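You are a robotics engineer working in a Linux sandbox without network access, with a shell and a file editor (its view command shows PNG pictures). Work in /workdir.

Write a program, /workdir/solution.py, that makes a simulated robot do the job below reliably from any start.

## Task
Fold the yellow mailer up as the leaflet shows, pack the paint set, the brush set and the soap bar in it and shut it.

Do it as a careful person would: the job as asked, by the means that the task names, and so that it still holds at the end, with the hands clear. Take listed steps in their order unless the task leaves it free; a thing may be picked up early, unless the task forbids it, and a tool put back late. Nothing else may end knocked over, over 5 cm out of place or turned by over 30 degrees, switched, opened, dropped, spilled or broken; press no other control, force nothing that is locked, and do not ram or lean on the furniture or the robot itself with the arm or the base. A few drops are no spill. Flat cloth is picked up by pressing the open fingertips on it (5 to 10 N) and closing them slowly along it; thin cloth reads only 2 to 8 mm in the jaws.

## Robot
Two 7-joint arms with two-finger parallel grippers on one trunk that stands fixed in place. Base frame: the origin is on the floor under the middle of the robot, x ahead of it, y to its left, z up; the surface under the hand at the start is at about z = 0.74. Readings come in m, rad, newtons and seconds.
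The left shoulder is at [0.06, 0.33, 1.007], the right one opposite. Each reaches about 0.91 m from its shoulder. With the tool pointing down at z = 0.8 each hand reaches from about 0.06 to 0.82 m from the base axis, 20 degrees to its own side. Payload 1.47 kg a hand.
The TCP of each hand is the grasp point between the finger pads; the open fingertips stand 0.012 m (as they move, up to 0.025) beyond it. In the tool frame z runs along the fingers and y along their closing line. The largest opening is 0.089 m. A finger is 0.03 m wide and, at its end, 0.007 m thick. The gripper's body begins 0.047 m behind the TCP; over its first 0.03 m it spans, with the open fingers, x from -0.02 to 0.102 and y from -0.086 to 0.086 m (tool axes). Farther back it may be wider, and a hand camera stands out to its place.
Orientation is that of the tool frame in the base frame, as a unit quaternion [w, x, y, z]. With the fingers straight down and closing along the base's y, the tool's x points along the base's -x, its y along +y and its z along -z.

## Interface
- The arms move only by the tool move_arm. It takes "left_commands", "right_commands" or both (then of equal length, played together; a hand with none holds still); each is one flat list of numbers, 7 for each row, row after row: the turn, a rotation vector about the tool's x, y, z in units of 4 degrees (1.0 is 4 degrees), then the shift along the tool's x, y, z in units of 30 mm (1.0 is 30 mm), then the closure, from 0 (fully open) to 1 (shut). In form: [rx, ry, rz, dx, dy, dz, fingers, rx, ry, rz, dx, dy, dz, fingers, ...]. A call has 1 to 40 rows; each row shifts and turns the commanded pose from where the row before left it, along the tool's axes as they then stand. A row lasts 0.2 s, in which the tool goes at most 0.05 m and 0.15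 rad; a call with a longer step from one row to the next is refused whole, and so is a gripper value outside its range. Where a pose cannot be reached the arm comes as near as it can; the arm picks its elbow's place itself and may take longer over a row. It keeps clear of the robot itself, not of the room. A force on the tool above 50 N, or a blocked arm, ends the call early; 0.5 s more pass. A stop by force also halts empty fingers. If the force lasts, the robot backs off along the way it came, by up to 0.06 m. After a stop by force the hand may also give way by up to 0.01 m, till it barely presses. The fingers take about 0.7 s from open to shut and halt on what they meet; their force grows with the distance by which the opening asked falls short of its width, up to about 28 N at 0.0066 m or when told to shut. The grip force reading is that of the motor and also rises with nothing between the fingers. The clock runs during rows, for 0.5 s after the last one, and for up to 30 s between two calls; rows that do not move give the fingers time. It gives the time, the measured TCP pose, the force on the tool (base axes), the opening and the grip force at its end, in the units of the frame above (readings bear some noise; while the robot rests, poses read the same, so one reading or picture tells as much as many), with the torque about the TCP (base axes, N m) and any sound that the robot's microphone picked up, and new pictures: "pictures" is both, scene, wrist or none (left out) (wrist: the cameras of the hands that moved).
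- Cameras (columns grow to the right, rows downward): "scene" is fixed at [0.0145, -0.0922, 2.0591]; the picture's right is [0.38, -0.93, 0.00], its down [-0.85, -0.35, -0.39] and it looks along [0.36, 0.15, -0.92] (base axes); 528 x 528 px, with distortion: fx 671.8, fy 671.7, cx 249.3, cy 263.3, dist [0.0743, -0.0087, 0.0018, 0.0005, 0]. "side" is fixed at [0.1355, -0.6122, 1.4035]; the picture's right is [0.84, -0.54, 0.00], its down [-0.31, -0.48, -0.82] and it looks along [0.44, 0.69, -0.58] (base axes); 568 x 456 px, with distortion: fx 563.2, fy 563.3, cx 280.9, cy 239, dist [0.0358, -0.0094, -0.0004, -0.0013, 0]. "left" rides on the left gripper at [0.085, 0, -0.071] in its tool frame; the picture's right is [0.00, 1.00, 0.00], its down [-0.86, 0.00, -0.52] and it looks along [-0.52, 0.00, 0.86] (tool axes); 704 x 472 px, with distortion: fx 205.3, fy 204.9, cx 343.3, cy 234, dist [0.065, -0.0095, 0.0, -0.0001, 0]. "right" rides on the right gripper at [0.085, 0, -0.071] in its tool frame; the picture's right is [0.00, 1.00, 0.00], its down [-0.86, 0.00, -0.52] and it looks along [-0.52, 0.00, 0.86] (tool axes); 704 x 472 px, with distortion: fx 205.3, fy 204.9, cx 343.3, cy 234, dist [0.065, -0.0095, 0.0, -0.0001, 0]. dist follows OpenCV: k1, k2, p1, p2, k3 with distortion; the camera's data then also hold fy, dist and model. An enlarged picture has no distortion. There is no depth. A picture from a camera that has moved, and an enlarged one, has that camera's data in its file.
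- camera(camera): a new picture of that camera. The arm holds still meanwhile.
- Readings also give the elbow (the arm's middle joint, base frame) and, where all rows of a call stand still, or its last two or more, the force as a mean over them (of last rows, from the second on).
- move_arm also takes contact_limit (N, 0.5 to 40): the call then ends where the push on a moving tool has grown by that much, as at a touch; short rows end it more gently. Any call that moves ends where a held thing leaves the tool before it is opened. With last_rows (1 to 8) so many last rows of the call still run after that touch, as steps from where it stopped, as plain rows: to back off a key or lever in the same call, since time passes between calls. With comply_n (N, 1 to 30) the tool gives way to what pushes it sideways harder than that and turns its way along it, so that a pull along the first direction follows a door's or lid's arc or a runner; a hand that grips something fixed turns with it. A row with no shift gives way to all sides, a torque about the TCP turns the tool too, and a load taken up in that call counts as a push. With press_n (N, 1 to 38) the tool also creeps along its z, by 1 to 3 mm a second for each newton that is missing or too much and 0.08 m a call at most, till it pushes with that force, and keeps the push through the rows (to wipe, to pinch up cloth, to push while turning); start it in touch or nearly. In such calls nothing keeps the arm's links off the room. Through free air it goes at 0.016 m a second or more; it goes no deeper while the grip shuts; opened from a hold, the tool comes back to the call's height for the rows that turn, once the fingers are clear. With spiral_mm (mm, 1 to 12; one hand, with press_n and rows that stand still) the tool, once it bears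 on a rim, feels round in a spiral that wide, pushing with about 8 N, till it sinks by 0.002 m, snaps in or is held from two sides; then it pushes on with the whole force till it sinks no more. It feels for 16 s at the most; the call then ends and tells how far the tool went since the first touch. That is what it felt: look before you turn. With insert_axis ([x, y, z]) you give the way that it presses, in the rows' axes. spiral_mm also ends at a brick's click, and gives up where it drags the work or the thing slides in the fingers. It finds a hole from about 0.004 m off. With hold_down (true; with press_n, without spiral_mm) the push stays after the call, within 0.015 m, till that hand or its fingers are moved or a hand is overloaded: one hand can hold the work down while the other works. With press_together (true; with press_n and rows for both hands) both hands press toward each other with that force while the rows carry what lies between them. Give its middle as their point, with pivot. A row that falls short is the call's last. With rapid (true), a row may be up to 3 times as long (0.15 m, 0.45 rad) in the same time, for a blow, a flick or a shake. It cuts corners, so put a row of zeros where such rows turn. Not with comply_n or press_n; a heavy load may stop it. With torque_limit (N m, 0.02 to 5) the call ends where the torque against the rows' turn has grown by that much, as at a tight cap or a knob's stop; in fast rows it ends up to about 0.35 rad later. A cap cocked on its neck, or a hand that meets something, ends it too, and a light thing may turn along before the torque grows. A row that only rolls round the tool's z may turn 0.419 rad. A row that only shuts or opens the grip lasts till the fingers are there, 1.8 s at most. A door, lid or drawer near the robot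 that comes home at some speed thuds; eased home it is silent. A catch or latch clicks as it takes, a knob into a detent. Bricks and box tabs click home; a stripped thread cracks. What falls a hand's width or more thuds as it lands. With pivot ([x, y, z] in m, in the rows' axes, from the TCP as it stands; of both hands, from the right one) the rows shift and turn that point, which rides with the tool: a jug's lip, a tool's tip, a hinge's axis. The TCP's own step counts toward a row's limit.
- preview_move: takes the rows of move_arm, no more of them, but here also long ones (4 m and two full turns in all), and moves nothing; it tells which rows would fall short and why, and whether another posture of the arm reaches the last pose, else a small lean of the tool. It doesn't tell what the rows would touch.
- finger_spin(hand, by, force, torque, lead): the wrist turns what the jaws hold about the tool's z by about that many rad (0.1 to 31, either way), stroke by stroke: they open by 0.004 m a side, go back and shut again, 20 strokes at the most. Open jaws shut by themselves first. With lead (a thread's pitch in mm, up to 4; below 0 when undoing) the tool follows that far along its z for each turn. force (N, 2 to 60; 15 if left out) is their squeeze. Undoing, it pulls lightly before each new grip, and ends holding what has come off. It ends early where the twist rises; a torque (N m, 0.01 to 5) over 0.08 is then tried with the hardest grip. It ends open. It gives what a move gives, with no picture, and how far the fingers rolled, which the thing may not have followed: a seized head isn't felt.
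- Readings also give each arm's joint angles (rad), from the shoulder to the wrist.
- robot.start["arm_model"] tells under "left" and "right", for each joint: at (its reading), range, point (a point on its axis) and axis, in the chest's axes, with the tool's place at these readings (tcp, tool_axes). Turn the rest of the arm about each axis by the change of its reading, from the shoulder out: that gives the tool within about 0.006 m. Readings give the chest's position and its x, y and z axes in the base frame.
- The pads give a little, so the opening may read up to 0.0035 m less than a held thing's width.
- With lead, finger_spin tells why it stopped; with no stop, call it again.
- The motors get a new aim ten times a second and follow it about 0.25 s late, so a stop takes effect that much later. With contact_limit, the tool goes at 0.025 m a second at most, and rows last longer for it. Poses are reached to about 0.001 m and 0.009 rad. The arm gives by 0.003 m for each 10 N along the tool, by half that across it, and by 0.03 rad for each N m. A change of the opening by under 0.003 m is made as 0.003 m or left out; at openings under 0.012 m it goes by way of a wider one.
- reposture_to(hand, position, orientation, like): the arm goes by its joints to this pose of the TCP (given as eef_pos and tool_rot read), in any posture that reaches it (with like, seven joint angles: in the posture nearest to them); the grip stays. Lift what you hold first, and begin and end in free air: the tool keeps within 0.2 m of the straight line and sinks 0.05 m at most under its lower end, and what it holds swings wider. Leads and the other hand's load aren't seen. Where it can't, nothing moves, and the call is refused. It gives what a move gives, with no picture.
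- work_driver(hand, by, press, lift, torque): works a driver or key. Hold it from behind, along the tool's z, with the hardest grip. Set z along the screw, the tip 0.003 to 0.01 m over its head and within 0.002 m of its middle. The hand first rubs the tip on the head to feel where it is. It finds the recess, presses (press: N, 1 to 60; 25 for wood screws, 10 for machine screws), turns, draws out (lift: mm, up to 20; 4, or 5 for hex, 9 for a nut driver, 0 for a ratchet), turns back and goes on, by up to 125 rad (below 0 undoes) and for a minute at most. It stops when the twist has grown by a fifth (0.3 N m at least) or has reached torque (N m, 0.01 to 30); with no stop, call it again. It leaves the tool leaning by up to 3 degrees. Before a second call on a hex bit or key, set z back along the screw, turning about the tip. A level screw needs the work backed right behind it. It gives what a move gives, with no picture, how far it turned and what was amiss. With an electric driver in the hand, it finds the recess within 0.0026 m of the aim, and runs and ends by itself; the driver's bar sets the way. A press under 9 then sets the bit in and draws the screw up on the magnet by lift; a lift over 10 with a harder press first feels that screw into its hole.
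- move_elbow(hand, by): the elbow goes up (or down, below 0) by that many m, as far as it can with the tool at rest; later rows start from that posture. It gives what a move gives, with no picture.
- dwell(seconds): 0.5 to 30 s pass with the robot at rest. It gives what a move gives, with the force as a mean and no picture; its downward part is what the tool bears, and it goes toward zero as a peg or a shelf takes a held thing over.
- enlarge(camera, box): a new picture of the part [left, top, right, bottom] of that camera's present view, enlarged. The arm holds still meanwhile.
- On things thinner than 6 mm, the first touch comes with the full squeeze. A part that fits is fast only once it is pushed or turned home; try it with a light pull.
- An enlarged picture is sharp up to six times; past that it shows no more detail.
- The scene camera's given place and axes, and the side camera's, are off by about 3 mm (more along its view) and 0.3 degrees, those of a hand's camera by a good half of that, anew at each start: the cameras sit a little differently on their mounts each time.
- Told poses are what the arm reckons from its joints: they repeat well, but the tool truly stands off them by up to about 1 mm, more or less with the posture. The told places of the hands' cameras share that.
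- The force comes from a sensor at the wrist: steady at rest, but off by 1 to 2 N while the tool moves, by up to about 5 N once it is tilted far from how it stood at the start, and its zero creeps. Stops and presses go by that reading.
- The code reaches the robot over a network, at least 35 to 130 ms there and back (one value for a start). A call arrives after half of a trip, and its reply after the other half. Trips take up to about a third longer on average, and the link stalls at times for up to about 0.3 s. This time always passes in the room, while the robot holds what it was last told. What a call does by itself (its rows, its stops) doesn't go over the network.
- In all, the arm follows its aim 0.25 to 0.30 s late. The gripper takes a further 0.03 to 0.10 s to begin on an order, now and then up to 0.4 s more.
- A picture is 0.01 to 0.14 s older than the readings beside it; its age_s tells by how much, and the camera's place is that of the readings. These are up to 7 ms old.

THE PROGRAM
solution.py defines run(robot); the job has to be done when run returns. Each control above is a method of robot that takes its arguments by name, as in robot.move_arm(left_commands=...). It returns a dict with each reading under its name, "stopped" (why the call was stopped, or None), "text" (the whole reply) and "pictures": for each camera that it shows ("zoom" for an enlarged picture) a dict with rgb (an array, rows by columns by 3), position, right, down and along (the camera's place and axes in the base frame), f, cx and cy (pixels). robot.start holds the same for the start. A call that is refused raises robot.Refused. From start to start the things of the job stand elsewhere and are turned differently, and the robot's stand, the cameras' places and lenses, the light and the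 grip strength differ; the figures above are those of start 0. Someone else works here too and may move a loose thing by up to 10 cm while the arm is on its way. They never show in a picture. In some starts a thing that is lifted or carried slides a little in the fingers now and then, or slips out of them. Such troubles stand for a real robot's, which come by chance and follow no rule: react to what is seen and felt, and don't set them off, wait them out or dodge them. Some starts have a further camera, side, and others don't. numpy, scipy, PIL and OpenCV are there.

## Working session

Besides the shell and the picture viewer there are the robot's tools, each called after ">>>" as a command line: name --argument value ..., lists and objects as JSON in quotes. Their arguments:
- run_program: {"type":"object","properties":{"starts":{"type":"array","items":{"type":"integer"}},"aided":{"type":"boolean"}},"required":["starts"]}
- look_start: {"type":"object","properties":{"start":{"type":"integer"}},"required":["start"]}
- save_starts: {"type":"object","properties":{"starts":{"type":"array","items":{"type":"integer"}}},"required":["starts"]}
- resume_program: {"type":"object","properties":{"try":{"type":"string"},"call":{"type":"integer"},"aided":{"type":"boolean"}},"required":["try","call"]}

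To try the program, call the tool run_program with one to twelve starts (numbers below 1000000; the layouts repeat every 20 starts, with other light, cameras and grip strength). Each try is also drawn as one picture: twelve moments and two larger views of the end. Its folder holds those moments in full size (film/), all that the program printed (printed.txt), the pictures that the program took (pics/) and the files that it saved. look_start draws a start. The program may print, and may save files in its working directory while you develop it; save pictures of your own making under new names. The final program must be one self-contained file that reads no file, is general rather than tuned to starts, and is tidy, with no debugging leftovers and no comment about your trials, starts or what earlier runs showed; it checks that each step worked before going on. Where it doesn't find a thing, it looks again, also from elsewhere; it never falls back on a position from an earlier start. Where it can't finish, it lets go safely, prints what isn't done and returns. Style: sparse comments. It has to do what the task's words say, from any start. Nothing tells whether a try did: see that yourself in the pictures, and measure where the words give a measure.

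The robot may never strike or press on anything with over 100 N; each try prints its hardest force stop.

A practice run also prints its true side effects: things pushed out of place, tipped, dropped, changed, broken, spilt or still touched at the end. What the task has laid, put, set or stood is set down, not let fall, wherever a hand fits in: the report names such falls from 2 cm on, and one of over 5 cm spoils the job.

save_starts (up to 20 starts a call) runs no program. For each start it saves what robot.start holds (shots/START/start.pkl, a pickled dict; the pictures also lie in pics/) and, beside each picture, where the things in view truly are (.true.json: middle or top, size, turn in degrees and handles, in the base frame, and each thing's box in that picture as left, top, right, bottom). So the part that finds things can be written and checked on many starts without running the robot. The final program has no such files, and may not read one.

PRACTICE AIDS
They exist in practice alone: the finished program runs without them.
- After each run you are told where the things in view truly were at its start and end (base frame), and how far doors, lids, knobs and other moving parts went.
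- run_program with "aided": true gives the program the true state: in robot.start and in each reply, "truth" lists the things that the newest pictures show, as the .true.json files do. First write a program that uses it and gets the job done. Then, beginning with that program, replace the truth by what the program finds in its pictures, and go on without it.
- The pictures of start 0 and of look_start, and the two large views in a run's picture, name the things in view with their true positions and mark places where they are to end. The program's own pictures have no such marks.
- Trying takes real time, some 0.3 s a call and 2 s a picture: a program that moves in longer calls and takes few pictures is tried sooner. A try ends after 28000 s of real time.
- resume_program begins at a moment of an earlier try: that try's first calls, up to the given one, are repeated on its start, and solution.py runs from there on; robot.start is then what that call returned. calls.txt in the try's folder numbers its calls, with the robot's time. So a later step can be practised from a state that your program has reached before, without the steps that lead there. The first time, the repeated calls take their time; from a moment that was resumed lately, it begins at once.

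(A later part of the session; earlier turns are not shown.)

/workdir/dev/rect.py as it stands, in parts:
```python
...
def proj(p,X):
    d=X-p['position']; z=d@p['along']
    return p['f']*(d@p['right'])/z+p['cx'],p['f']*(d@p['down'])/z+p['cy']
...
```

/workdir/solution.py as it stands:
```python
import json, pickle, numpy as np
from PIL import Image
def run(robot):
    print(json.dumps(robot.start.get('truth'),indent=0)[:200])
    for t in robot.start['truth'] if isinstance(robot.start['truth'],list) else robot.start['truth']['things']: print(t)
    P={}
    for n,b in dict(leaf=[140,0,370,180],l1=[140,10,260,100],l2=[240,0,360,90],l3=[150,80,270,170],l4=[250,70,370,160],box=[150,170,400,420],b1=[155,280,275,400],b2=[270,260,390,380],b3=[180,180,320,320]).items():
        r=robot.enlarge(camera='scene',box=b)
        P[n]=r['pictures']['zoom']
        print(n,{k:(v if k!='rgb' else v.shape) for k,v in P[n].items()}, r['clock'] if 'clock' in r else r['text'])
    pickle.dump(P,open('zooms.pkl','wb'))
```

View /tmp/a.png

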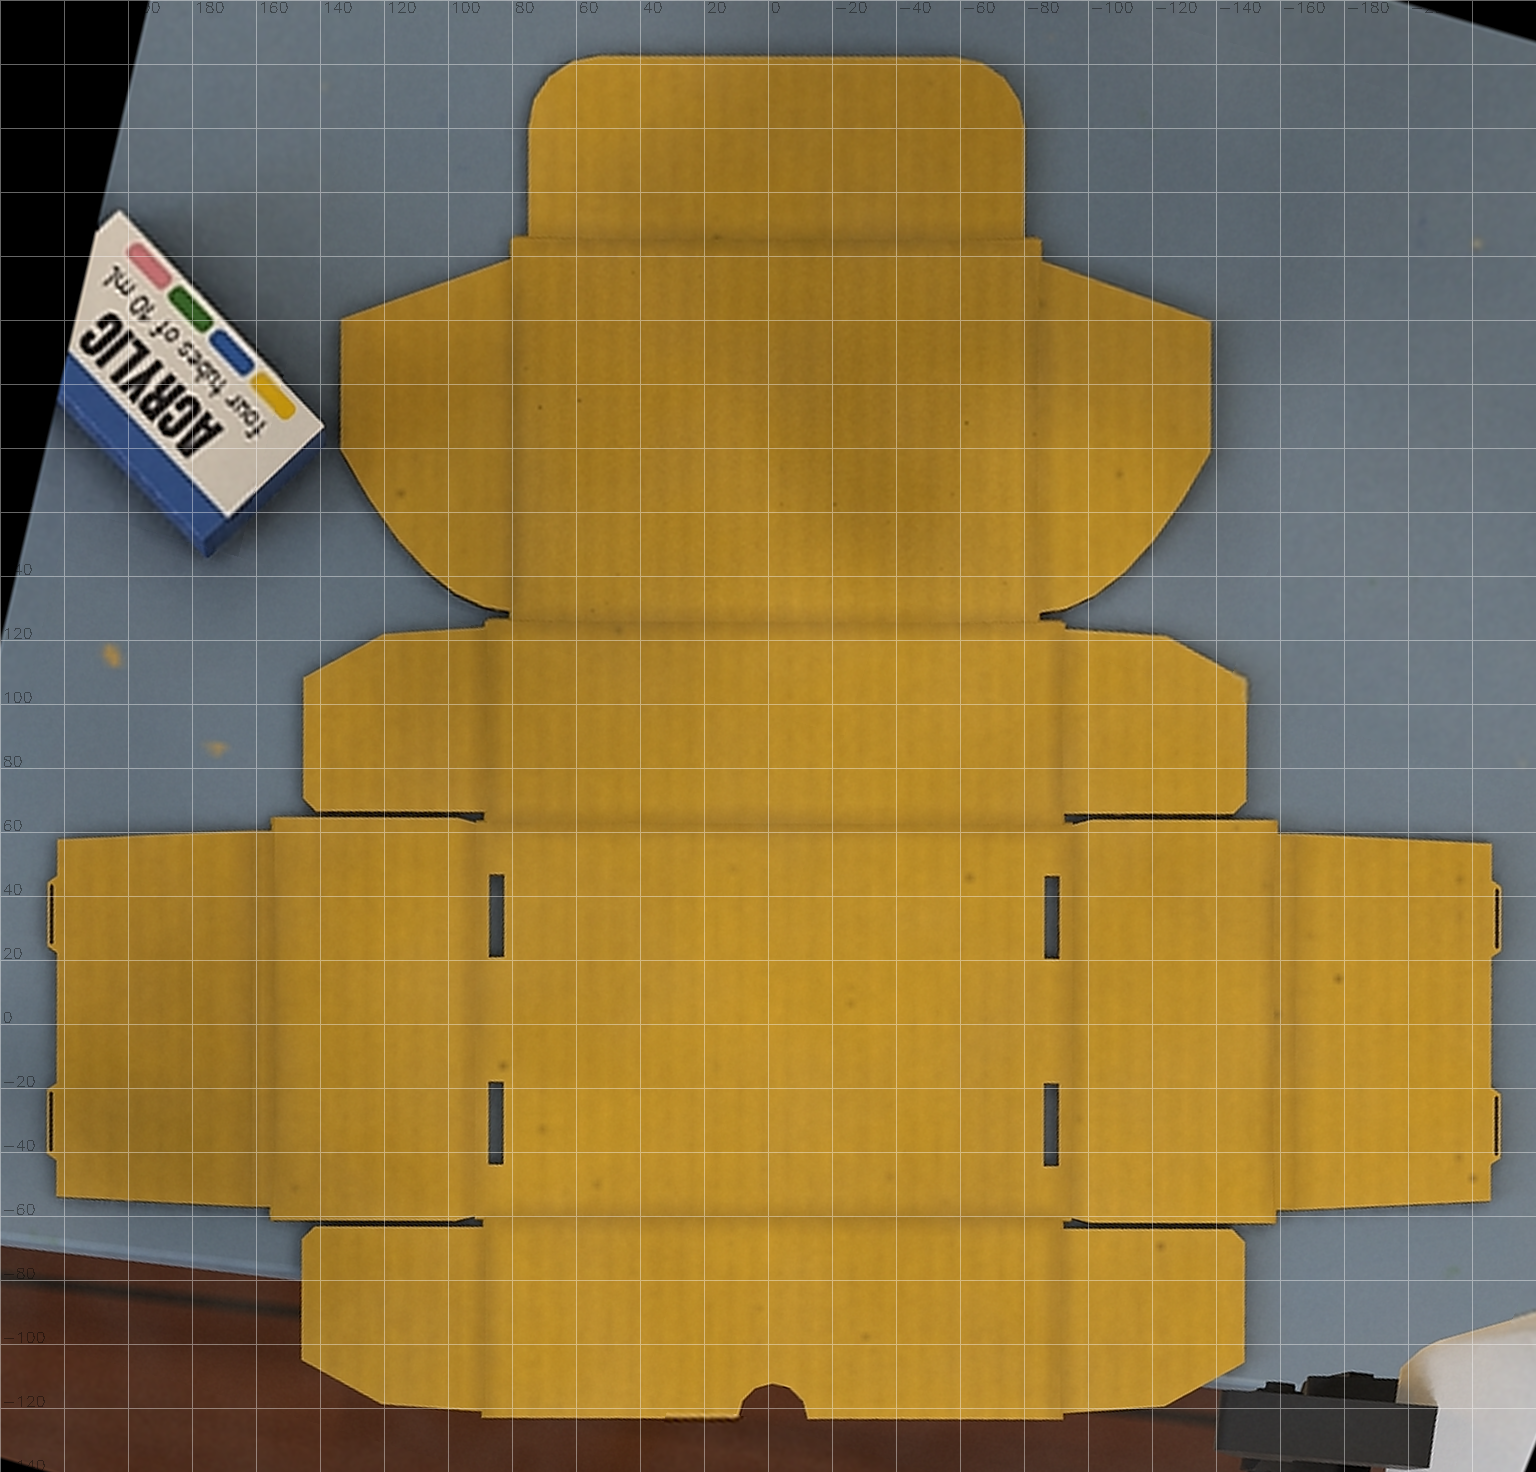

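```bash
cd /workdir
cat > dev/lib.py <<'E'
import json, pickle, numpy as np
from scipy.spatial.transform import Rotation as Rot
from PIL import Image
np.set_printoptions(precision=4, suppress=True, linewidth=200)
DOWN = np.diag([-1., 1., -1.])
def rx(a): return Rot.from_euler('x', a, degrees=True).as_matrix()
def ry(a): return Rot.from_euler('y', a, degrees=True).as_matrix()
def rz(a): return Rot.from_euler('z', a, degrees=True).as_matrix()
def qmat(q): return Rot.from_quat([q[1], q[2], q[3], q[0]]).as_matrix()
def matq(R):
    q = Rot.from_matrix(R).as_quat(); return [q[3], q[0], q[1], q[2]]
class Bot:
    def __init__(s, robot):
        s.r = robot; s.last = dict(robot.start); s.cmd = {}; s.g = {}; s.n = 0; s.T = {}
        for h in ('left', 'right'):
            s.cmd[h] = s.pose(h); gap = s.last[h + '_finger_gap']
            s.g[h] = 1. if gap < .005 else float(np.clip(1 - gap / .0887, 0, 1))
        s.take(robot.start)
    def take(s, r):
        s.last.update(r)
        for t in r.get('truth') or []: s.T[t['name'].replace('yellow mailer ', '')] = t
        return r
    def pose(s, h): return np.array(s.last[h + '_eef_pos'], float), qmat(s.last[h + '_tool_rot'])
    def force(s, h): return np.array(s.last[h + '_ft_force'])
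    def move(s, v=.15, w=.6, hold=0, quiet=False, kw={}, **paths):
        cur = {h: (*s.cmd[h], s.g[h]) for h in paths}
        paths = {h: p if isinstance(p, list) else [p] for h, p in paths.items()}
        rows = {h: [] for h in paths}
        for i in range(max(map(len, paths.values()))):
            seg = {}; n = 1
            for h, p in paths.items():
                t = p[min(i, len(p) - 1)]; p0, R0, g0 = cur[h]
                p1 = p0 if t[0] is None else np.array(t[0], float); R1 = R0 if t[1] is None else t[1]
                g1 = t[2] if len(t) > 2 and t[2] is not None else g0
                rv = Rot.from_matrix(R0.T @ R1).as_rotvec()
                n = max(n, int(np.ceil(np.linalg.norm(p1 - p0) / (v * .2) - 1e-6)), int(np.ceil(np.linalg.norm(rv) / (w * .2) - 1e-6)))
                seg[h] = (p0, R0, g0, p1, rv, g1); cur[h] = (p1, R1, g1)
            for h, (p0, R0, g0, p1, rv, g1) in seg.items():
                for k in range(n):
                    Rk = R0 @ Rot.from_rotvec(rv * k / n).as_matrix()
                    rows[h].append([*np.degrees(rv / n) / 4, *(Rk.T @ (p1 - p0) / n / .03), g0 + (g1 - g0) * (k + 1) / n])
        for h in rows: rows[h] += [[0] * 6 + [cur[h][2]]] * hold
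        N = len(next(iter(rows.values())))
        for i in range(0, N, 40):
            r = s.take(s.r.move_arm(**{h + '_commands': [float(x) for row in R[i:i + 40] for x in row] for h, R in rows.items()}, **kw))
            if r['stopped']: break
        for h in paths:
            p, R = s.pose(h); e = p - cur[h][0]; ea = np.degrees(Rot.from_matrix(cur[h][1].T @ R).magnitude())
            if not quiet or r['stopped']: print(f"  t{r['clock']:.1f} {h} p{p} err{e*1e3} ea{ea:.1f} F{s.force(h)} gap{r[h+'_finger_gap']} {r['stopped'] or ''}")
            s.cmd[h] = (p, R) if r['stopped'] or kw.get('press_n') else cur[h][:2]; s.g[h] = cur[h][2]
        return r
    def zoom(s, X, size, cam='scene', name=None):
        p = s.cams[cam]; d = np.array(X) - p['position']; z = d @ p['along']
        x = p['f'] * (d @ p['right']) / z + p['cx']; y = p['f'] * (d @ p['down']) / z + p['cy']; k = p['f'] * size / z / 2
        H, W = p['rgb'].shape[:2]
        r = s.take(s.r.enlarge(camera=cam, box=[int(max(0, x - k)), int(max(0, y - k)), int(min(W, x + k)), int(min(H, y + k))]))
        if name: pickle.dump(r['pictures']['zoom'], open(name + '.pkl', 'wb'))
        return r
E
cat > dev/mk <<'E'
#!/bin/bash
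cd /workdir; cat dev/lib.py - > solution.py
E
chmod +x dev/mk
dev/mk <<'E'
def run(robot):
    b=Bot(robot); b.cams=robot.start['pictures']
    R=np.array([[0,0,1],[1,0,0],[0,1,0.]]).T  # x up, y fwd, z left
    P=np.array([.45,.15,1.05])
    b.move(left=([.35,.55,1.1],DOWN))
    r=b.move(right=(b.cmd['right'][0]+[0,0,.05],DOWN)); print(r['text'])
    for nm,RR in (('a',rx(90)@DOWN@rz(90)),('b',rx(90)@DOWN)):
        b.move(right=(P,RR))
        for g in (0,.5,1):
            b.move(right=(None,None,g),hold=5)
            b.zoom(P+[0,-.08,0],.32,name=f'{nm}{g}'); pickle.dump(b.pose('right'),open(f'{nm}{g}_p.pkl','wb'))
            if g==1: b.zoom(P+[0,-.01,0],.12,name=f'{nm}z')
    for g in (0,.1,.2,.3,.4,.5,.6,.7,.8,.85,.9,.95,1): b.move(right=(None,None,g),hold=3)
E
```

```text
(no output)
```

>>> run_program --starts '[2]'

```text
start 2: the program ran to its end; ended at 48 s after 31 calls; force stops 0; side effects: none; picture: runs/003_start2/film.png
truly, at the start (base frame, m): yellow mailer middle [0.526, 0.121, 0.741], turned -83.0 degrees; paint set middle [0.699, 0.333, 0.749], turned 50.0 degrees; yellow mailer inside top [0.53, 0.122, 0.743], turned -83.0 degrees; brush set middle [0.651, -0.304, 0.748], turned 147.0 degrees; soap bar middle [0.726, 0.465, 0.749], turned -40.0 degrees; yellow mailer left inner wall middle [0.504, 0.314, 0.741], turned to 0.0 degrees (shut 90.0, open 0.0); yellow mailer left wall top middle [0.508, 0.28, 0.741], turned to 0.0 degrees (shut 90.0, open 0.0); yellow mailer left outer wall middle [0.512, 0.245, 0.741], turned to 0.0 degrees (shut 90.0, open 0.0); yellow mailer left back ear middle [0.604, 0.248, 0.741], turned to 0.0 degrees (shut 90.0, open 0.0); yellow mailer left front ear middle [0.422,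 0.227, 0.741], turned to -0.0 degrees (shut 90.0, open 0.0); yellow mailer right front ear middle [0.448, -0.006, 0.741], turned to -0.0 degrees (shut 90.0, open 0.0); yellow mailer front wall middle [0.434, 0.111, 0.741], turned to 0.0 degrees (shut 90.0, open 0.0); yellow mailer right outer wall middle [0.54, -0.003, 0.741], turned to 0.0 degrees (shut 90.0, open 0.0); yellow mailer right wall top middle [0.544, -0.038, 0.741], turned to 0.0 degrees (shut 90.0, open 0.0); yellow mailer left lid wing middle [0.698, 0.247, 0.741], turned to 0.0 degrees (shut 90.0, open 0.0); yellow mailer right inner wall middle [0.548, -0.072, 0.741], turned to 0.0 degrees (shut 90.0, open 0.0)
truly, at the end (base frame, m): yellow mailer middle [0.526, 0.121, 0.741], turned -83.0 degrees; paint set middle [0.699, 0.333, 0.749], turned 50.0 degrees; yellow mailer inside top [0.53, 0.122, 0.743], turned -83.0 degrees; brush set middle [0.651, -0.304, 0.748], turned 147.0 degrees; soap bar middle [0.726, 0.465, 0.749], turned -40.0 degrees; yellow mailer front wall middle [0.434, 0.111, 0.741], turned to 0.0 degrees (shut 90.0, open 0.0); yellow mailer left front ear middle [0.422, 0.227, 0.741], turned to -0.0 degrees (shut 90.0, open 0.0); yellow mailer left outer wall middle [0.512, 0.245, 0.741], turned to 0.0 degrees (shut 90.0, open 0.0); yellow mailer left wall top middle [0.508, 0.28, 0.741], turned to 0.0 degrees (shut 90.0, open 0.0); yellow mailer right front ear middle [0.448, -0.006, 0.741], turned to -0.0 degrees (shut 90.0, open 0.0); yellow mailer back wall middle [0.619, 0.132, 0.741], turned to -0.0 degrees (shut 90.0, open 0.0); yellow mailer left inner wall middle [0.504, 0.314, 0.741], turned to 0.0 degrees (shut 90.0, open 0.0); yellow mailer right outer wall middle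 [0.54, -0.003, 0.741], turned to 0.0 degrees (shut 90.0, open 0.0); yellow mailer left back ear middle [0.604, 0.248, 0.741], turned to 0.0 degrees (shut 90.0, open 0.0); yellow mailer right wall top middle [0.544, -0.038, 0.741], turned to 0.0 degrees (shut 90.0, open 0.0); yellow mailer right back ear middle [0.631, 0.015, 0.741], turned to 0.0 degrees (shut 90.0, open 0.0)
truly, parts that move: yellow mailer left inner wall turns from 90 (shut) to 0 (open) degrees: 0 at the start, 0 to 0 on the way, 0 at the end; yellow mailer left wall top turns from 90 (shut) to 0 (open) degrees: 0 at the start, 0 to 0 on the way, 0 at the end; yellow mailer left outer wall turns from 90 (shut) to 0 (open) degrees: 0 at the start, 0 to 0 on the way, 0 at the end; yellow mailer left back ear turns from 90 (shut) to 0 (open) degrees: 0 at the start, 0 to 0 on the way, 0 at the end; yellow mailer left front ear turns from 90 (shut) to 0 (open) degrees: -0 at the start, -0 to -0 on the way, -0 at the end; yellow mailer right front ear turns from 90 (shut) to 0 (open) degrees: -0 at the start, -0 to -0 on the way, -0 at the end; yellow mailer front wall turns from 90 (shut) to 0 (open) degrees: 0 at the start, 0 to 0 on the way, 0 at the end; yellow mailer right outer wall turns from 90 (shut) to 0 (open) degrees: 0 at the start, 0 to 0 on the way, 0 at the end
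 [1.201, -1.251, -0.81, 1.927, -0.92, 2.098, -2.843]
left_elbow: [-0.0011, 0.592, 1.1341]
right_eef_pos: [0.3904, -0.0293, 1.1191]
right_tool_rot: [0.001, 0.0, 1.0, 0.0]
right_ft_force: [0.1, 0.0, -0.2]
right_torque: [0.01, 0.01, 0.0]
right_finger_gap: 0.0887
right_grip_force: 0.0
right_joint angles: [0.642, -0.094, 0.089, 1.709, 0.009, 1.525, -2.41]
right_elbow: [0.0771, -0.3121, 1.304]
right joints allow a turn about the tool's z of: [5.411, -0.524]
chest position: [0.0002, -0.0, 1.007]
chest axes: [[1.0, 0.0, -0.0001], [0.0, 1.0, 0.0], [0.0001, 0.0, 1.0]]
  t8.2 right p[0.4496 0.1504 1.0497] err[-0.4  0.4 -0.3] ea0.4 F[-2.8 -1.7 -1.5] gap0.0887 
  t9.9 right p[0.4497 0.1502 1.0499] err[-0.3  0.2 -0.1] ea0.2 F[-2.7 -1.6 -1.5] gap0.0887 
  t12.2 right p[0.4497 0.1502 1.0499] err[-0.3  0.2 -0.1] ea0.2 F[-2.9 -1.6 -1.6] gap0.0444 
  t14.4 right p[0.4497 0.1502 1.0499] err[-0.3  0.2 -0.1] ea0.2 F[-2.9 -1.5 -1.5] gap0.0 
  t19.8 right p[0.4495 0.1506 1.05  ] err[-0.5  0.6  0. ] ea0.1 F[-2.6 -1.2 -1.7] gap0.0 
  t22.2 right p[0.4495 0.1505 1.0502] err[-0.5  0.5  0.2] ea0.2 F[-2.7 -1.4 -1.7] gap0.0887 
  t24.5 right p[0.4495 0.1505 1.0502] err[-0.5  0.5  0.2] ea0.2 F[-2.6 -1.4 -1.6] gap0.0447 
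  t26.7 right p[0.4495 0.1505 1.0502] err[-0.5  0.5  0.2] ea0.2 F[-2.7 -1.4 -1.7] gap0.0 
  t28.8 right p[0.4495 0.1505 1.0502] err[-0.5  0.5  0.2] ea0.2 F[-2.7 -1.5 -1.6] gap0.0887 
  t30.4 right p[0.4495 0.1505 1.0502] err[-0.5  0.5  0.2] ea0.2 F[-2.7 -1.3 -1.5] gap0.08 
  t32.0 right p[0.4495 0.1505 1.0502] err[-0.5  0.5  0.2] ea0.2 F[-2.7 -1.3 -1.7] gap0.0708 
  t33.6 right p[0.4495 0.1505 1.0502] err[-0.5  0.5  0.2] ea0.2 F[-2.6 -1.5 -1.7] gap0.0621 
  t35.2 right p[0.4495 0.1506 1.0502] err[-0.5  0.6  0.2] ea0.2 F[-2.6 -1.4 -1.8] gap0.0528 
  t36.8 right p[0.4495 0.1505 1.0502] err[-0.5  0.5  0.2] ea0.2 F[-2.6 -1.5 -1.8] gap0.0441 
  t38.4 right p[0.4495 0.1505 1.0502] err[-0.5  0.5  0.2] ea0.2 F[-2.6 -1.5 -1.8] gap0.036 
  t40.0 right p[0.4495 0.1505 1.0502] err[-0.5  0.5  0.2] ea0.2 F[-2.5 -1.4 -1.8] gap0.0267 
  t41.6 right p[0.4495 0.1505 1.0502] err[-0.5  0.5  0.2] ea0.2 F[-2.6 -1.3 -1.8] gap0.018 
  t43.1 right p[0.4495 0.1505 1.0502] err[-0.5  0.5  0.2] ea0.2 F[-2.5 -1.4 -1.7] gap0.0128 
  t44.5 right p[0.4495 0.1505 1.0502] err[-0.5  0.5  0.2] ea0.2 F[-2.6 -1.4 -1.8] gap0.0081 
  t46.1 right p[0.4495 0.1505 1.0502] err[-0.5  0.5  0.2] ea0.2 F[-2.6 -1.3 -1.7] gap0.0052 
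  t47.7 right p[0.4495 0.1506 1.0502] err[-0.5  0.6  0.2] ea0.2 F[-2.6 -1.3 -1.7] gap0.0
```

```bash
cd /workdir; cat > dev/g.py <<'E'
import pickle,numpy as np,cv2
from PIL import Image
D='runs/003_start2/'
def proj(p,X):
    d=X-p['position']; z=d@p['along']
    return p['f']*(d@p['right'])/z+p['cx'],p['f']*(d@p['down'])/z+p['cy']
rows=[]
S=2.2
for nm in 'ab':
    ims=[]
    for g in (0,.5,1):
        P=pickle.load(open(D+f'{nm}{g}.pkl','rb')); p,R=pickle.load(open(D+f'{nm}{g}_p.pkl','rb'))
        ax=0 if abs(R[2,0])<.5 else 1
        zs=np.arange(-220,40,1/S); xs=np.arange(-110,130,1/S)
        X=p+zs[:,None,None]/1e3*R[:,2]+xs[None,:,None]/1e3*R[:,ax]
        x,y=proj(P,X); out=cv2.remap(P['rgb'],x.astype('f4'),y.astype('f4'),cv2.INTER_CUBIC)
        out=(255*(out/255.)**.6).astype('u1')
        o=out.copy()
        for u in range(-220,41,20):
            y=int((u+220)*S); cv2.line(o,(0,y),(o.shape[1],y),(255,255,0),1); cv2.putText(o,str(u),(2,y-2),0,.5,(255,0,0),2)
        for v in range(-100,131,20):
            x=int((v+110)*S); cv2.line(o,(x,0),(x,o.shape[0]),(255,255,0),1); cv2.putText(o,str(v),(x+2,12),0,.4,(255,0,0),1)
        ims.append(cv2.addWeighted(o,.4,out,.6,0))
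    rows.append(np.hstack(ims))
Image.fromarray(np.vstack(rows)).save('/tmp/a.png')
E
python3 dev/g.py
```

```text
(no output)
```

View /tmp/a.png

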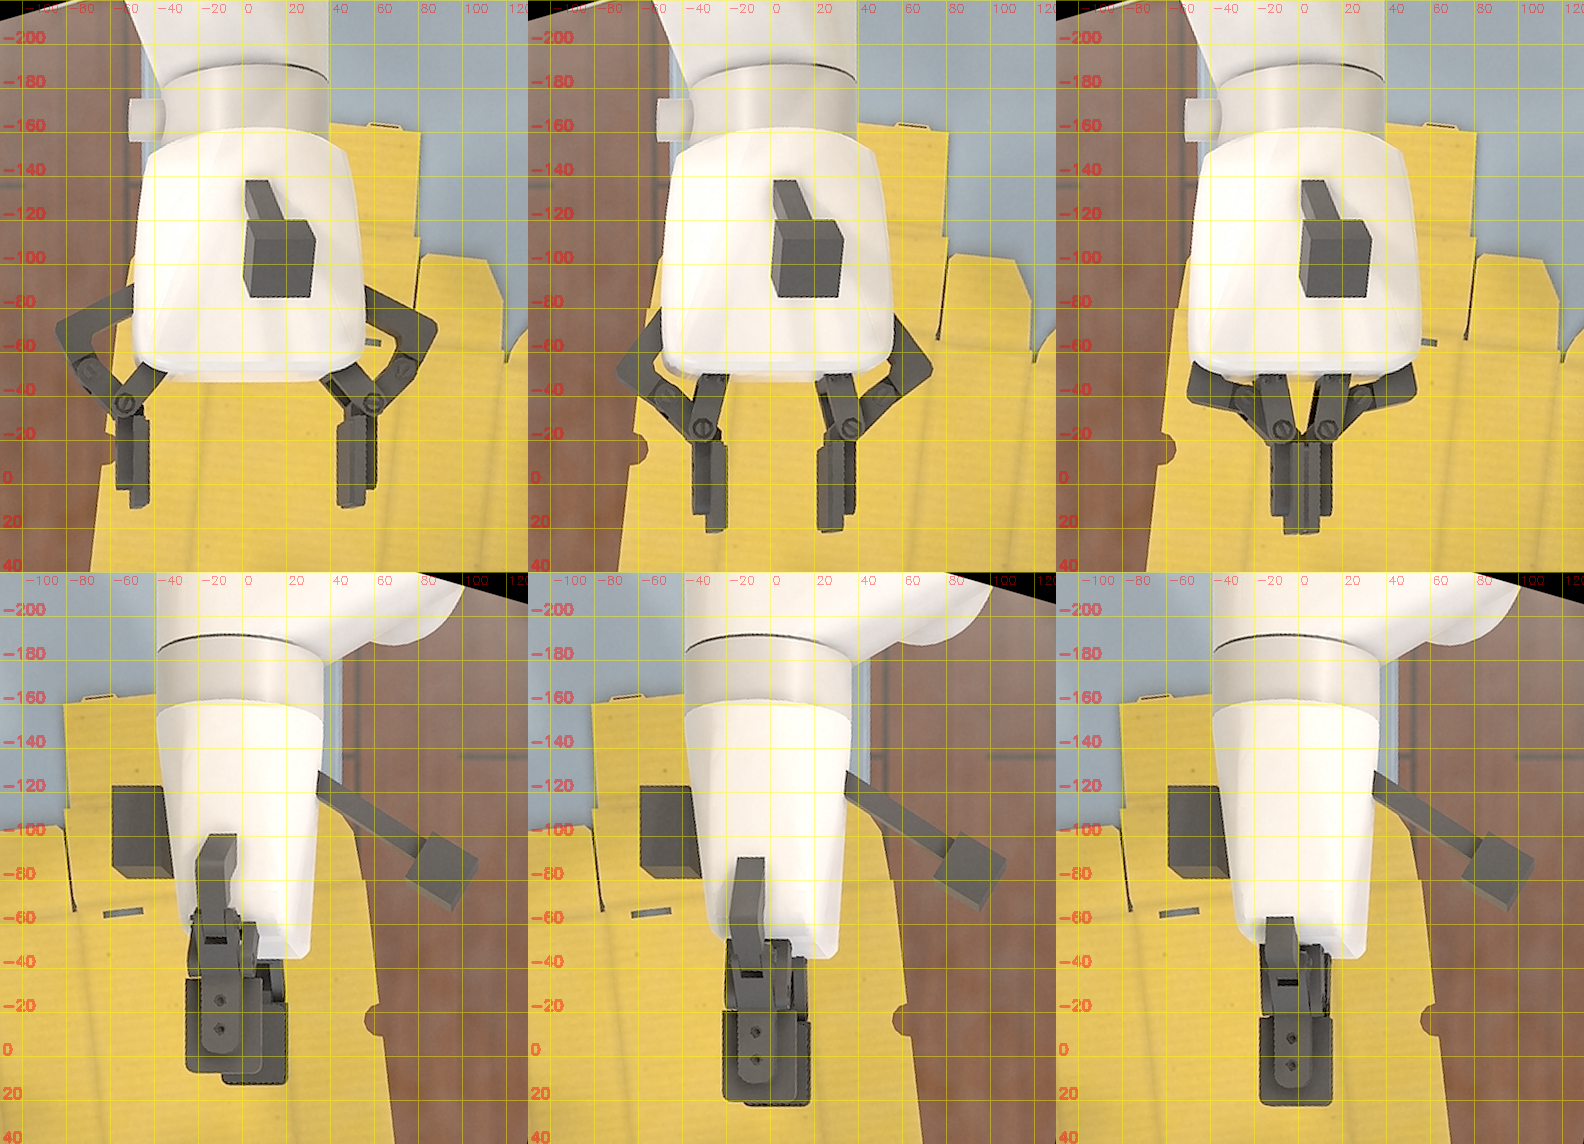

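```bash
cd /workdir
cat >> dev/lib.py <<'E'
def tipz(g): return -30.0 + np.sqrt(55 ** 2 - (88.7 * (1 - g) / 2 - 8.9) ** 2)
class Box:
    def __init__(s, b):
        t = b.T['yellow mailer']; s.c = np.array([*t['centre'][:2], .74]); a = t['yaw'] + 90
        if 'left inner wall' in b.T and 'right inner wall' in b.T:
            d = np.array(b.T['left inner wall']['centre']) - b.T['right inner wall']['centre']
            a2 = np.degrees(np.arctan2(-d[0], d[1]))
            if abs(a2 - a) < .7 and np.linalg.norm(d) > .38: a = a2
        s.R = rz(a); s.a = a
    def P(s, u, v, z): return s.c + s.R @ np.array([u, v, z]) / 1e3
    def tip(s, u, v, z, R, g=1., off=(0, 0, 0)):
        Rw = s.R @ R
        return (s.P(u, v, z) - Rw @ (np.array([0, 0, tipz(g)]) + off) / 1e3, Rw, g)
def angles(b, tag='', cam='scene'):
    b.T2 = {}
    for c in cam.split(','):
        r = b.take(b.r.camera(camera=c))
        for t in r['truth']: b.T2[t['name'].replace('yellow mailer ', '')] = t
    sh = lambda n: ''.join(w[0] for w in n.split()) if ' ' in n else n
    m = b.T['yellow mailer']
    print('==', tag, f"t{r.get('clock', 0)}", m['centre'], m['yaw'], m['tilt'], ' '.join(f"{sh(n)}:{t['now']:.0f}" for n, t in sorted(b.T2.items()) if 'now' in t))
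E
dev/mk <<'E'
def run(robot):
    b=Bot(robot); b.cams=robot.start['pictures']; B=Box(b); print(B.a)
    RL=rx(-30)@DOWN@rz(-90); RL=rx(-30)@DOWN
    RR=rx(10)@DOWN
    b.move(left=B.tip(0,60,60,RL), right=B.tip(0,-250,60,RR))
    b.move(left=B.tip(0,60,12,RL), right=B.tip(0,-250,8,RR))
    b.move(left=B.tip(0,60,-5,RL),v=.02,kw=dict(contact_limit=4))
    b.move(left=(None,None),hold=8,kw=dict(press_n=12,hold_down=True))
    # table touch
    b.move(right=B.tip(0,-250,-5,RR),v=.01,kw=dict(contact_limit=3))
    print('tip z',(b.pose('right')[0]+b.pose('right')[1]@[0,0,.0242])[2])
    b.move(right=(None,None),hold=3)
    b.move(right=(b.cmd['right'][0]+[0,0,-.002],None),hold=3)
    b.move(right=(None,None),hold=3)
    b.move(right=(None,None),hold=3)
    b.move(right=(b.cmd['right'][0]+[0,0,.01],None),hold=3)
    angles(b,'a'); b.zoom(B.P(0,-150,0),.3)
E
```

```text
(no output)
```

>>> run_program --starts '[2]' --aided true

```text
start 2: the program ran to its end; ended at 18 s after 12 calls; force stops 0; side effects: kit box is still touched; picture: runs/004_start2/film.png
truly, at the start (base frame, m): yellow mailer middle [0.526, 0.121, 0.741], turned -83.0 degrees; paint set middle [0.699, 0.333, 0.749], turned 50.0 degrees; yellow mailer inside top [0.53, 0.122, 0.743], turned -83.0 degrees; brush set middle [0.651, -0.304, 0.748], turned 147.0 degrees; soap bar middle [0.726, 0.465, 0.749], turned -40.0 degrees; yellow mailer left inner wall middle [0.504, 0.314, 0.741], turned to 0.0 degrees (shut 90.0, open 0.0); yellow mailer left wall top middle [0.508, 0.28, 0.741], turned to 0.0 degrees (shut 90.0, open 0.0); yellow mailer left outer wall middle [0.512, 0.245, 0.741], turned to 0.0 degrees (shut 90.0, open 0.0); yellow mailer left back ear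 middle [0.604, 0.248, 0.741], turned to 0.0 degrees (shut 90.0, open 0.0); yellow mailer left front ear middle [0.422, 0.227, 0.741], turned to -0.0 degrees (shut 90.0, open 0.0); yellow mailer right front ear middle [0.448, -0.006, 0.741], turned to -0.0 degrees (shut 90.0, open 0.0); yellow mailer front wall middle [0.434, 0.111, 0.741], turned to 0.0 degrees (shut 90.0, open 0.0); yellow mailer right outer wall middle [0.54, -0.003, 0.741], turned to 0.0 degrees (shut 90.0, open 0.0); yellow mailer right wall top middle [0.544, -0.038, 0.741], turned to 0.0 degrees (shut 90.0, open 0.0); yellow mailer left lid wing middle [0.698, 0.247, 0.741], turned to 0.0 degrees (shut 90.0, open 0.0); yellow mailer right inner wall middle [0.548, -0.072, 0.741], turned to 0.0 degrees (shut 90.0, open 0.0)
truly, at the end (base frame, m): yellow mailer middle [0.528, 0.118, 0.741], turned -83.0 degrees; paint set middle [0.699, 0.333, 0.749], turned 50.0 degrees; yellow mailer inside top [0.532, 0.119, 0.743], turned -83.0 degrees; brush set middle [0.651, -0.304, 0.748], turned 147.0 degrees; soap bar middle [0.726, 0.465, 0.749], turned -40.0 degrees; yellow mailer left outer wall middle [0.514, 0.243, 0.742], turned to 0.0 degrees (shut 90.0, open 0.0); yellow mailer right inner wall middle [0.551, -0.074, 0.742], turned to 0.0 degrees (shut 90.0, open 0.0); yellow mailer left wall top middle [0.51, 0.277, 0.742], turned to -0.0 degrees (shut 90.0, open 0.0); yellow mailer right wall top middle [0.547, -0.04, 0.742], turned to 0.0 degrees (shut 90.0, open 0.0); yellow mailer left front ear middle [0.424, 0.225, 0.742], turned to 0.0 degrees (shut 90.0, open 0.0); yellow mailer left back ear middle [0.606, 0.246, 0.742], turned to 0.0 degrees (shut 90.0, open 0.0); yellow mailer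 front wall middle [0.436, 0.108, 0.742], turned to 0.0 degrees (shut 90.0, open 0.0); yellow mailer back wall middle [0.621, 0.129, 0.741], turned to 0.0 degrees (shut 90.0, open 0.0); yellow mailer left inner wall middle [0.506, 0.311, 0.742], turned to -0.0 degrees (shut 90.0, open 0.0); yellow mailer right outer wall middle [0.543, -0.006, 0.742], turned to 0.0 degrees (shut 90.0, open 0.0); yellow mailer right front ear middle [0.451, -0.009, 0.742], turned to 0.0 degrees (shut 90.0, open 0.0)
truly, parts that move: yellow mailer left inner wall turns from 90 (shut) to 0 (open) degrees: 0 at the start, 0 to 0 on the way, -0 at the end; yellow mailer left wall top turns from 90 (shut) to 0 (open) degrees: 0 at the start, 0 to 0 on the way, -0 at the end; yellow mailer left outer wall turns from 90 (shut) to 0 (open) degrees: 0 at the start, 0 to 0 on the way, 0 at the end; yellow mailer left back ear turns from 90 (shut) to 0 (open) degrees: 0 at the start, 0 to 0 on the way, 0 at the end; yellow mailer left front ear turns from 90 (shut) to 0 (open) degrees: -0 at the start, -0 to -0 on the way, 0 at the end; yellow mailer right front ear turns from 90 (shut) to 0 (open) degrees: -0 at the start, -0 to -0 on the way, 0 at the end; yellow mailer front wall turns from 90 (shut) to 0 (open) degrees: 0 at the start, 0 to 0 on the way, 0 at the end; yellow mailer right outer wall turns from 90 (shut) to 0 (open) degrees: 0 at the start, 0 to 0 on the way, 0 at the end
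6.5030559448817025
  t3.6 left p[0.5184 0.1937 0.8209] err[ 0.57    1.0266 -0.1229] ea0.3 F[ 0.  -0.4  0.3] gap0.0 
  t3.6 right p[ 0.5548 -0.1306  0.8245] err[0.0085 0.9797 0.5937] ea0.3 F[-0.6  0.1 -0.1] gap0.0 
  t5.4 left p[0.5176 0.194  0.7738] err[-0.23    1.3266  0.7771] ea0.3 F[-0.2 -0.1  0.1] gap0.0 
  t5.4 right p[ 0.5554 -0.1315  0.7722] err[0.6085 0.0797 0.2937] ea0.3 F[-0.6 -0.1 -0.2] gap0.0 
  t6.7 left p[0.5177 0.1936 0.7664] err[-0.13    0.9266 10.3771] ea0.3 F[ 0.6 -0.1  0.8] gap0.0 stopped in row 4 (left hand): the force on the tool changed by as much as was asked; the commanded pose now lies on the row's line, as far along as the tool got
  t9.1 left p[0.5195 0.1911 0.7651] err[ 1.8 -2.5 -1.3] ea0.4 F[-2.2  4.1 12.1] gap0.0 
  t11.0 right p[ 0.5552 -0.1308  0.7648] err[0.4085 0.7797 5.8937] ea0.3 F[-0.7  0.3 -0.1] gap0.0 stopped in row 7 (right hand): the force on the tool changed by as much as was asked; the commanded pose now lies on the row's line, as far along as the tool got
tip z 0.7409854545308965
  t12.4 right p[ 0.5553 -0.1309  0.7649] err[ 0.1 -0.1  0.1] ea0.0 F[-0.7  0.3 -0.2] gap0.0 
  t13.8 right p[ 0.5555 -0.1309  0.7648] err[ 0.3 -0.1  2. ] ea0.1 F[-1.9 -0.4  3. ] gap0.0 
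  t15.2 right p[ 0.5555 -0.1309  0.7648] err[ 0.3 -0.1  2. ] ea0.1 F[-1.8 -0.3  3. ] gap0.0 
  t16.5 right p[ 0.5555 -0.1309  0.7648] err[ 0.3 -0.1  2. ] ea0.1 F[-1.9 -0.4  3.1] gap0.0 
  t17.9 right p[ 0.5546 -0.1316  0.7723] err[-0.6 -0.8 -0.5] ea0.0 F[-0.8  0.1 -0.3] gap0.0 
== a t0 [0.528, 0.118, 0.741] -83.0 0 bw:0 fw:0 lbe:0 lfe:0 liw:-0 low:0 lwt:-0 rfe:0 riw:0 row:0 rwt:0
```

```bash
cd /workdir
dev/mk <<'E'
def run(robot):
    b=Bot(robot); b.cams=robot.start['pictures']; B=Box(b); print(B.a)
    RL=rx(-30)@DOWN
    RR=DOWN
    o=(-16,0,0)
    b.move(left=B.tip(35,75,60,RL), right=B.tip(-135,-40,60,RR,off=o),quiet=1)
    b.move(left=B.tip(35,75,12,RL), right=B.tip(-135,-40,8,RR,off=o),quiet=1)
    b.move(left=B.tip(35,75,1,RL),right=B.tip(-128,-40,.5,RR,off=o),v=.02)
    def edge(a,r=62): return B.tip(-61.5-r*np.cos(np.radians(a)),-40,.5+r*np.sin(np.radians(a)),RR,off=o)
    b.move(right=edge(0),v=.02)
    b.move(right=[edge(a) for a in range(3,16,3)],v=.05)
    angles(b,'15')
    b.move(right=[edge(a) for a in range(18,31,3)],v=.05)
    angles(b,'30'); b.zoom(B.P(-80,0,0),.3,'side')
    b.move(right=B.tip(-135,-40,30,RR,off=o),v=.05)
    angles(b,'rel'); b.zoom(B.P(-80,0,0),.3,'side')
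E
```

```text
(no output)
```

>>> run_program --starts '[2]' --aided true

```text
start 2: the program ran to its end; ended at 10 s after 12 calls; force stops 0; side effects: kit box is still touched; picture: runs/005_start2/film.png
truly, at the start (base frame, m): yellow mailer middle [0.526, 0.121, 0.741], turned -83.0 degrees; paint set middle [0.699, 0.333, 0.749], turned 50.0 degrees; yellow mailer inside top [0.53, 0.122, 0.743], turned -83.0 degrees; brush set middle [0.651, -0.304, 0.748], turned 147.0 degrees; soap bar middle [0.726, 0.465, 0.749], turned -40.0 degrees; yellow mailer left inner wall middle [0.504, 0.314, 0.741], turned to 0.0 degrees (shut 90.0, open 0.0); yellow mailer left wall top middle [0.508, 0.28, 0.741], turned to 0.0 degrees (shut 90.0, open 0.0); yellow mailer left outer wall middle [0.512, 0.245, 0.741], turned to 0.0 degrees (shut 90.0, open 0.0); yellow mailer left back ear middle [0.604, 0.248, 0.741], turned to 0.0 degrees (shut 90.0, open 0.0); yellow mailer left front ear middle [0.422, 0.227, 0.741], turned to -0.0 degrees (shut 90.0, open 0.0); yellow mailer right front ear middle [0.448, -0.006, 0.741], turned to -0.0 degrees (shut 90.0, open 0.0); yellow mailer front wall middle [0.434, 0.111, 0.741], turned to 0.0 degrees (shut 90.0, open 0.0); yellow mailer right outer wall middle [0.54, -0.003, 0.741], turned to 0.0 degrees (shut 90.0, open 0.0); yellow mailer right wall top middle [0.544, -0.038, 0.741], turned to 0.0 degrees (shut 90.0, open 0.0); yellow mailer left lid wing middle [0.698, 0.247, 0.741], turned to 0.0 degrees (shut 90.0, open 0.0); yellow mailer right inner wall middle [0.548, -0.072, 0.741], turned to 0.0 degrees (shut 90.0, open 0.0)
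truly, at the end (base frame, m): yellow mailer middle [0.526, 0.121, 0.741], turned -83.0 degrees; paint set middle [0.699, 0.333, 0.749], turned 50.0 degrees; yellow mailer inside top [0.53, 0.122, 0.743], turned -83.0 degrees; brush set middle [0.651, -0.304, 0.748], turned 147.0 degrees; soap bar middle [0.726, 0.465, 0.749], turned -40.0 degrees; yellow mailer left outer wall middle [0.512, 0.245, 0.742], turned to 0.0 degrees (shut 90.0, open 0.0); yellow mailer left back ear middle [0.604, 0.248, 0.742], turned to 0.0 degrees (shut 90.0, open 0.0); yellow mailer left wall top middle [0.508, 0.28, 0.742], turned to -0.0 degrees (shut 90.0, open 0.0); yellow mailer front wall middle [0.434, 0.111, 0.742], turned to -0.0 degrees (shut 90.0, open 0.0); yellow mailer back wall middle [0.619, 0.132, 0.741], turned to 0.0 degrees (shut 90.0, open 0.0); yellow mailer right front ear middle [0.449, -0.006, 0.742], turned to 0.0 degrees (shut 90.0, open 0.0); yellow mailer left inner wall middle [0.504, 0.314, 0.742], turned to -0.0 degrees (shut 90.0, open 0.0); yellow mailer left front ear middle [0.422, 0.227, 0.742], turned to 0.0 degrees (shut 90.0, open 0.0); yellow mailer left lid wing middle [0.699, 0.247, 0.742], turned to 0.0 degrees (shut 90.0, open 0.0); yellow mailer lid middle [0.71, 0.142, 0.741], turned to -0.0 degrees (shut 90.0, open 0.0); yellow mailer right outer wall middle [0.541, -0.003, 0.742], turned to -0.0 degrees (shut 90.0, open 0.0)
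truly, parts that move: yellow mailer left inner wall turns from 90 (shut) to 0 (open) degrees: 0 at the start, 0 to 0 on the way, -0 at the end; yellow mailer left wall top turns from 90 (shut) to 0 (open) degrees: 0 at the start, 0 to 0 on the way, -0 at the end; yellow mailer left outer wall turns from 90 (shut) to 0 (open) degrees: 0 at the start, 0 to 0 on the way, 0 at the end; yellow mailer left back ear turns from 90 (shut) to 0 (open) degrees: 0 at the start, 0 to 0 on the way, 0 at the end; yellow mailer left front ear turns from 90 (shut) to 0 (open) degrees: -0 at the start, -0 to -0 on the way, 0 at the end; yellow mailer right front ear turns from 90 (shut) to 0 (open) degrees: -0 at the start, -0 to -0 on the way, 0 at the end; yellow mailer front wall turns from 90 (shut) to 0 (open) degrees: 0 at the start, 0 to 0 on the way, -0 at the end; yellow mailer right outer wall turns from 90 (shut) to 0 (open) degrees: 0 at the start, 0 to 0 on the way, -0 at the end
6.5030559448817025
  t4.8 left p[0.5512 0.2115 0.7658] err[ 0.2941 -0.0409  3.7771] ea0.2 F[-2.4  1.   6.5] gap0.0 
  t4.8 right p[0.3877 0.0654 0.765 ] err[0.2432 0.4515 0.2249] ea0.5 F[-0.1 -0.2  0. ] gap0.0 
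  t5.8 right p[0.3923 0.0654 0.7653] err[ 0.3722 -0.0581  0.5249] ea0.4 F[-0.2  0.   0.1] gap0.0 
  t7.3 right p[0.3938 0.0662 0.7809] err[-0.2268  0.5026  0.0781] ea0.4 F[-0.3  0.   0.3] gap0.0 
== 15 t0 [0.526, 0.121, 0.741] -83.0 0 bw:0 fw:-0 lbe:0 lfe:0 liw:-0 llw:0 low:0 lwt:-0 lid:-0 rfe:0 row:0
  t9.0 right p[0.4002 0.0672 0.7965] err[0.0192 0.8011 0.7249] ea0.4 F[0.1 0.2 0. ] gap0.0 
== 30 t0 [0.526, 0.121, 0.741] -83.0 0 bw:0 fw:-0 lbe:0 lfe:0 liw:-0 llw:0 low:0 lwt:-0 lid:-0 rfe:0 row:0
  t10.2 right p[0.38   0.0647 0.7941] err[-0.5018  0.5443 -0.1751] ea0.3 F[ 0.  -0.3  0. ] gap0.0 
== rel t0 [0.526, 0.121, 0.741] -83.0 0 bw:0 fw:-0 lbe:0 lfe:0 liw:-0 llw:0 low:0 lwt:-0 lid:-0 rfe:0 row:-0
```

```bash
cd /workdir; cat >> dev/lib.py <<'E'
def tipof(b, B, h, off=(0, 0, 0), cmd=False):
    p, R = b.cmd[h] if cmd else b.pose(h)
    return B.R.T @ (p + R @ (np.array([0, 0, tipz(b.g[h])]) + off) / 1e3 - B.c) * 1e3
E
dev/mk <<'E'
def run(robot):
    b=Bot(robot); b.cams=robot.start['pictures']; B=Box(b); print(B.a)
    RL=rx(-30)@DOWN
    RR=DOWN
    o=(-15,0,0)
    b.move(left=B.tip(35,75,60,RL), right=B.tip(-135,-40,60,RR,off=o),quiet=1)
    b.move(left=B.tip(35,75,12,RL), right=B.tip(-135,-40,8,RR,off=o),quiet=1)
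    b.move(left=B.tip(35,75,-2,RL),right=B.tip(-128,-40,-1,RR,off=o),v=.02)
    b.move(right=B.tip(-112,-40,-1,RR,off=o),v=.01,kw=dict(contact_limit=2))
    t=tipof(b,B,'right',o); print(t)
    r0=-61.5-t[0]-1.2
    def edge(a,r=r0): return B.tip(-61.5-r*np.cos(np.radians(a)),-40,-1+r*np.sin(np.radians(a)),RR,off=o)
    b.move(right=edge(0),v=.02); b.zoom(B.P(-120,-40,0),.15,'side')
    b.move(right=[edge(a) for a in range(3,16,3)],v=.05)
    angles(b,'15')
    b.move(right=[edge(a) for a in range(18,31,3)],v=.05)
    angles(b,'30'); b.zoom(B.P(-80,0,0),.3,'side')
    b.move(right=B.tip(-135,-40,30,RR,off=o),v=.05)
    angles(b,'rel'); b.zoom(B.P(-80,0,0),.3,'side')
E
cat > dev/show.py <<'E'
import sys,glob
from PIL import Image
# show.py RUNNO [pattern] [cols] [size] : montage of a run's pictures -> /tmp/a.png
d=sorted(glob.glob(f'/workdir/runs/{int(sys.argv[1]):03d}_*'))
fs=[]
for x in d:
  for p in (sys.argv[2] if len(sys.argv)>2 else '*zoom').split(','): fs+=sorted(glob.glob(f'{x}/pics/{p}.png'))
c=int(sys.argv[3]) if len(sys.argv)>3 else 3; S=int(sys.argv[4]) if len(sys.argv)>4 else 440
if len(sys.argv)>5: fs=eval('fs['+sys.argv[5]+']')
ims=[Image.open(f).convert('RGB') for f in fs]
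ims=[i.resize((S,int(S*i.height/i.width)),Image.LANCZOS) for i in ims]; H=max(i.height for i in ims)
W=Image.new('RGB',(S*min(c,len(ims)),H*((len(ims)+c-1)//c)))
for k,i in enumerate(ims): W.paste(i,(k%c*S,k//c*H))
W.save('/tmp/a.png'); print([f.split('/')[-1][:-4] for f in fs])
E
```

```text
(no output)
```

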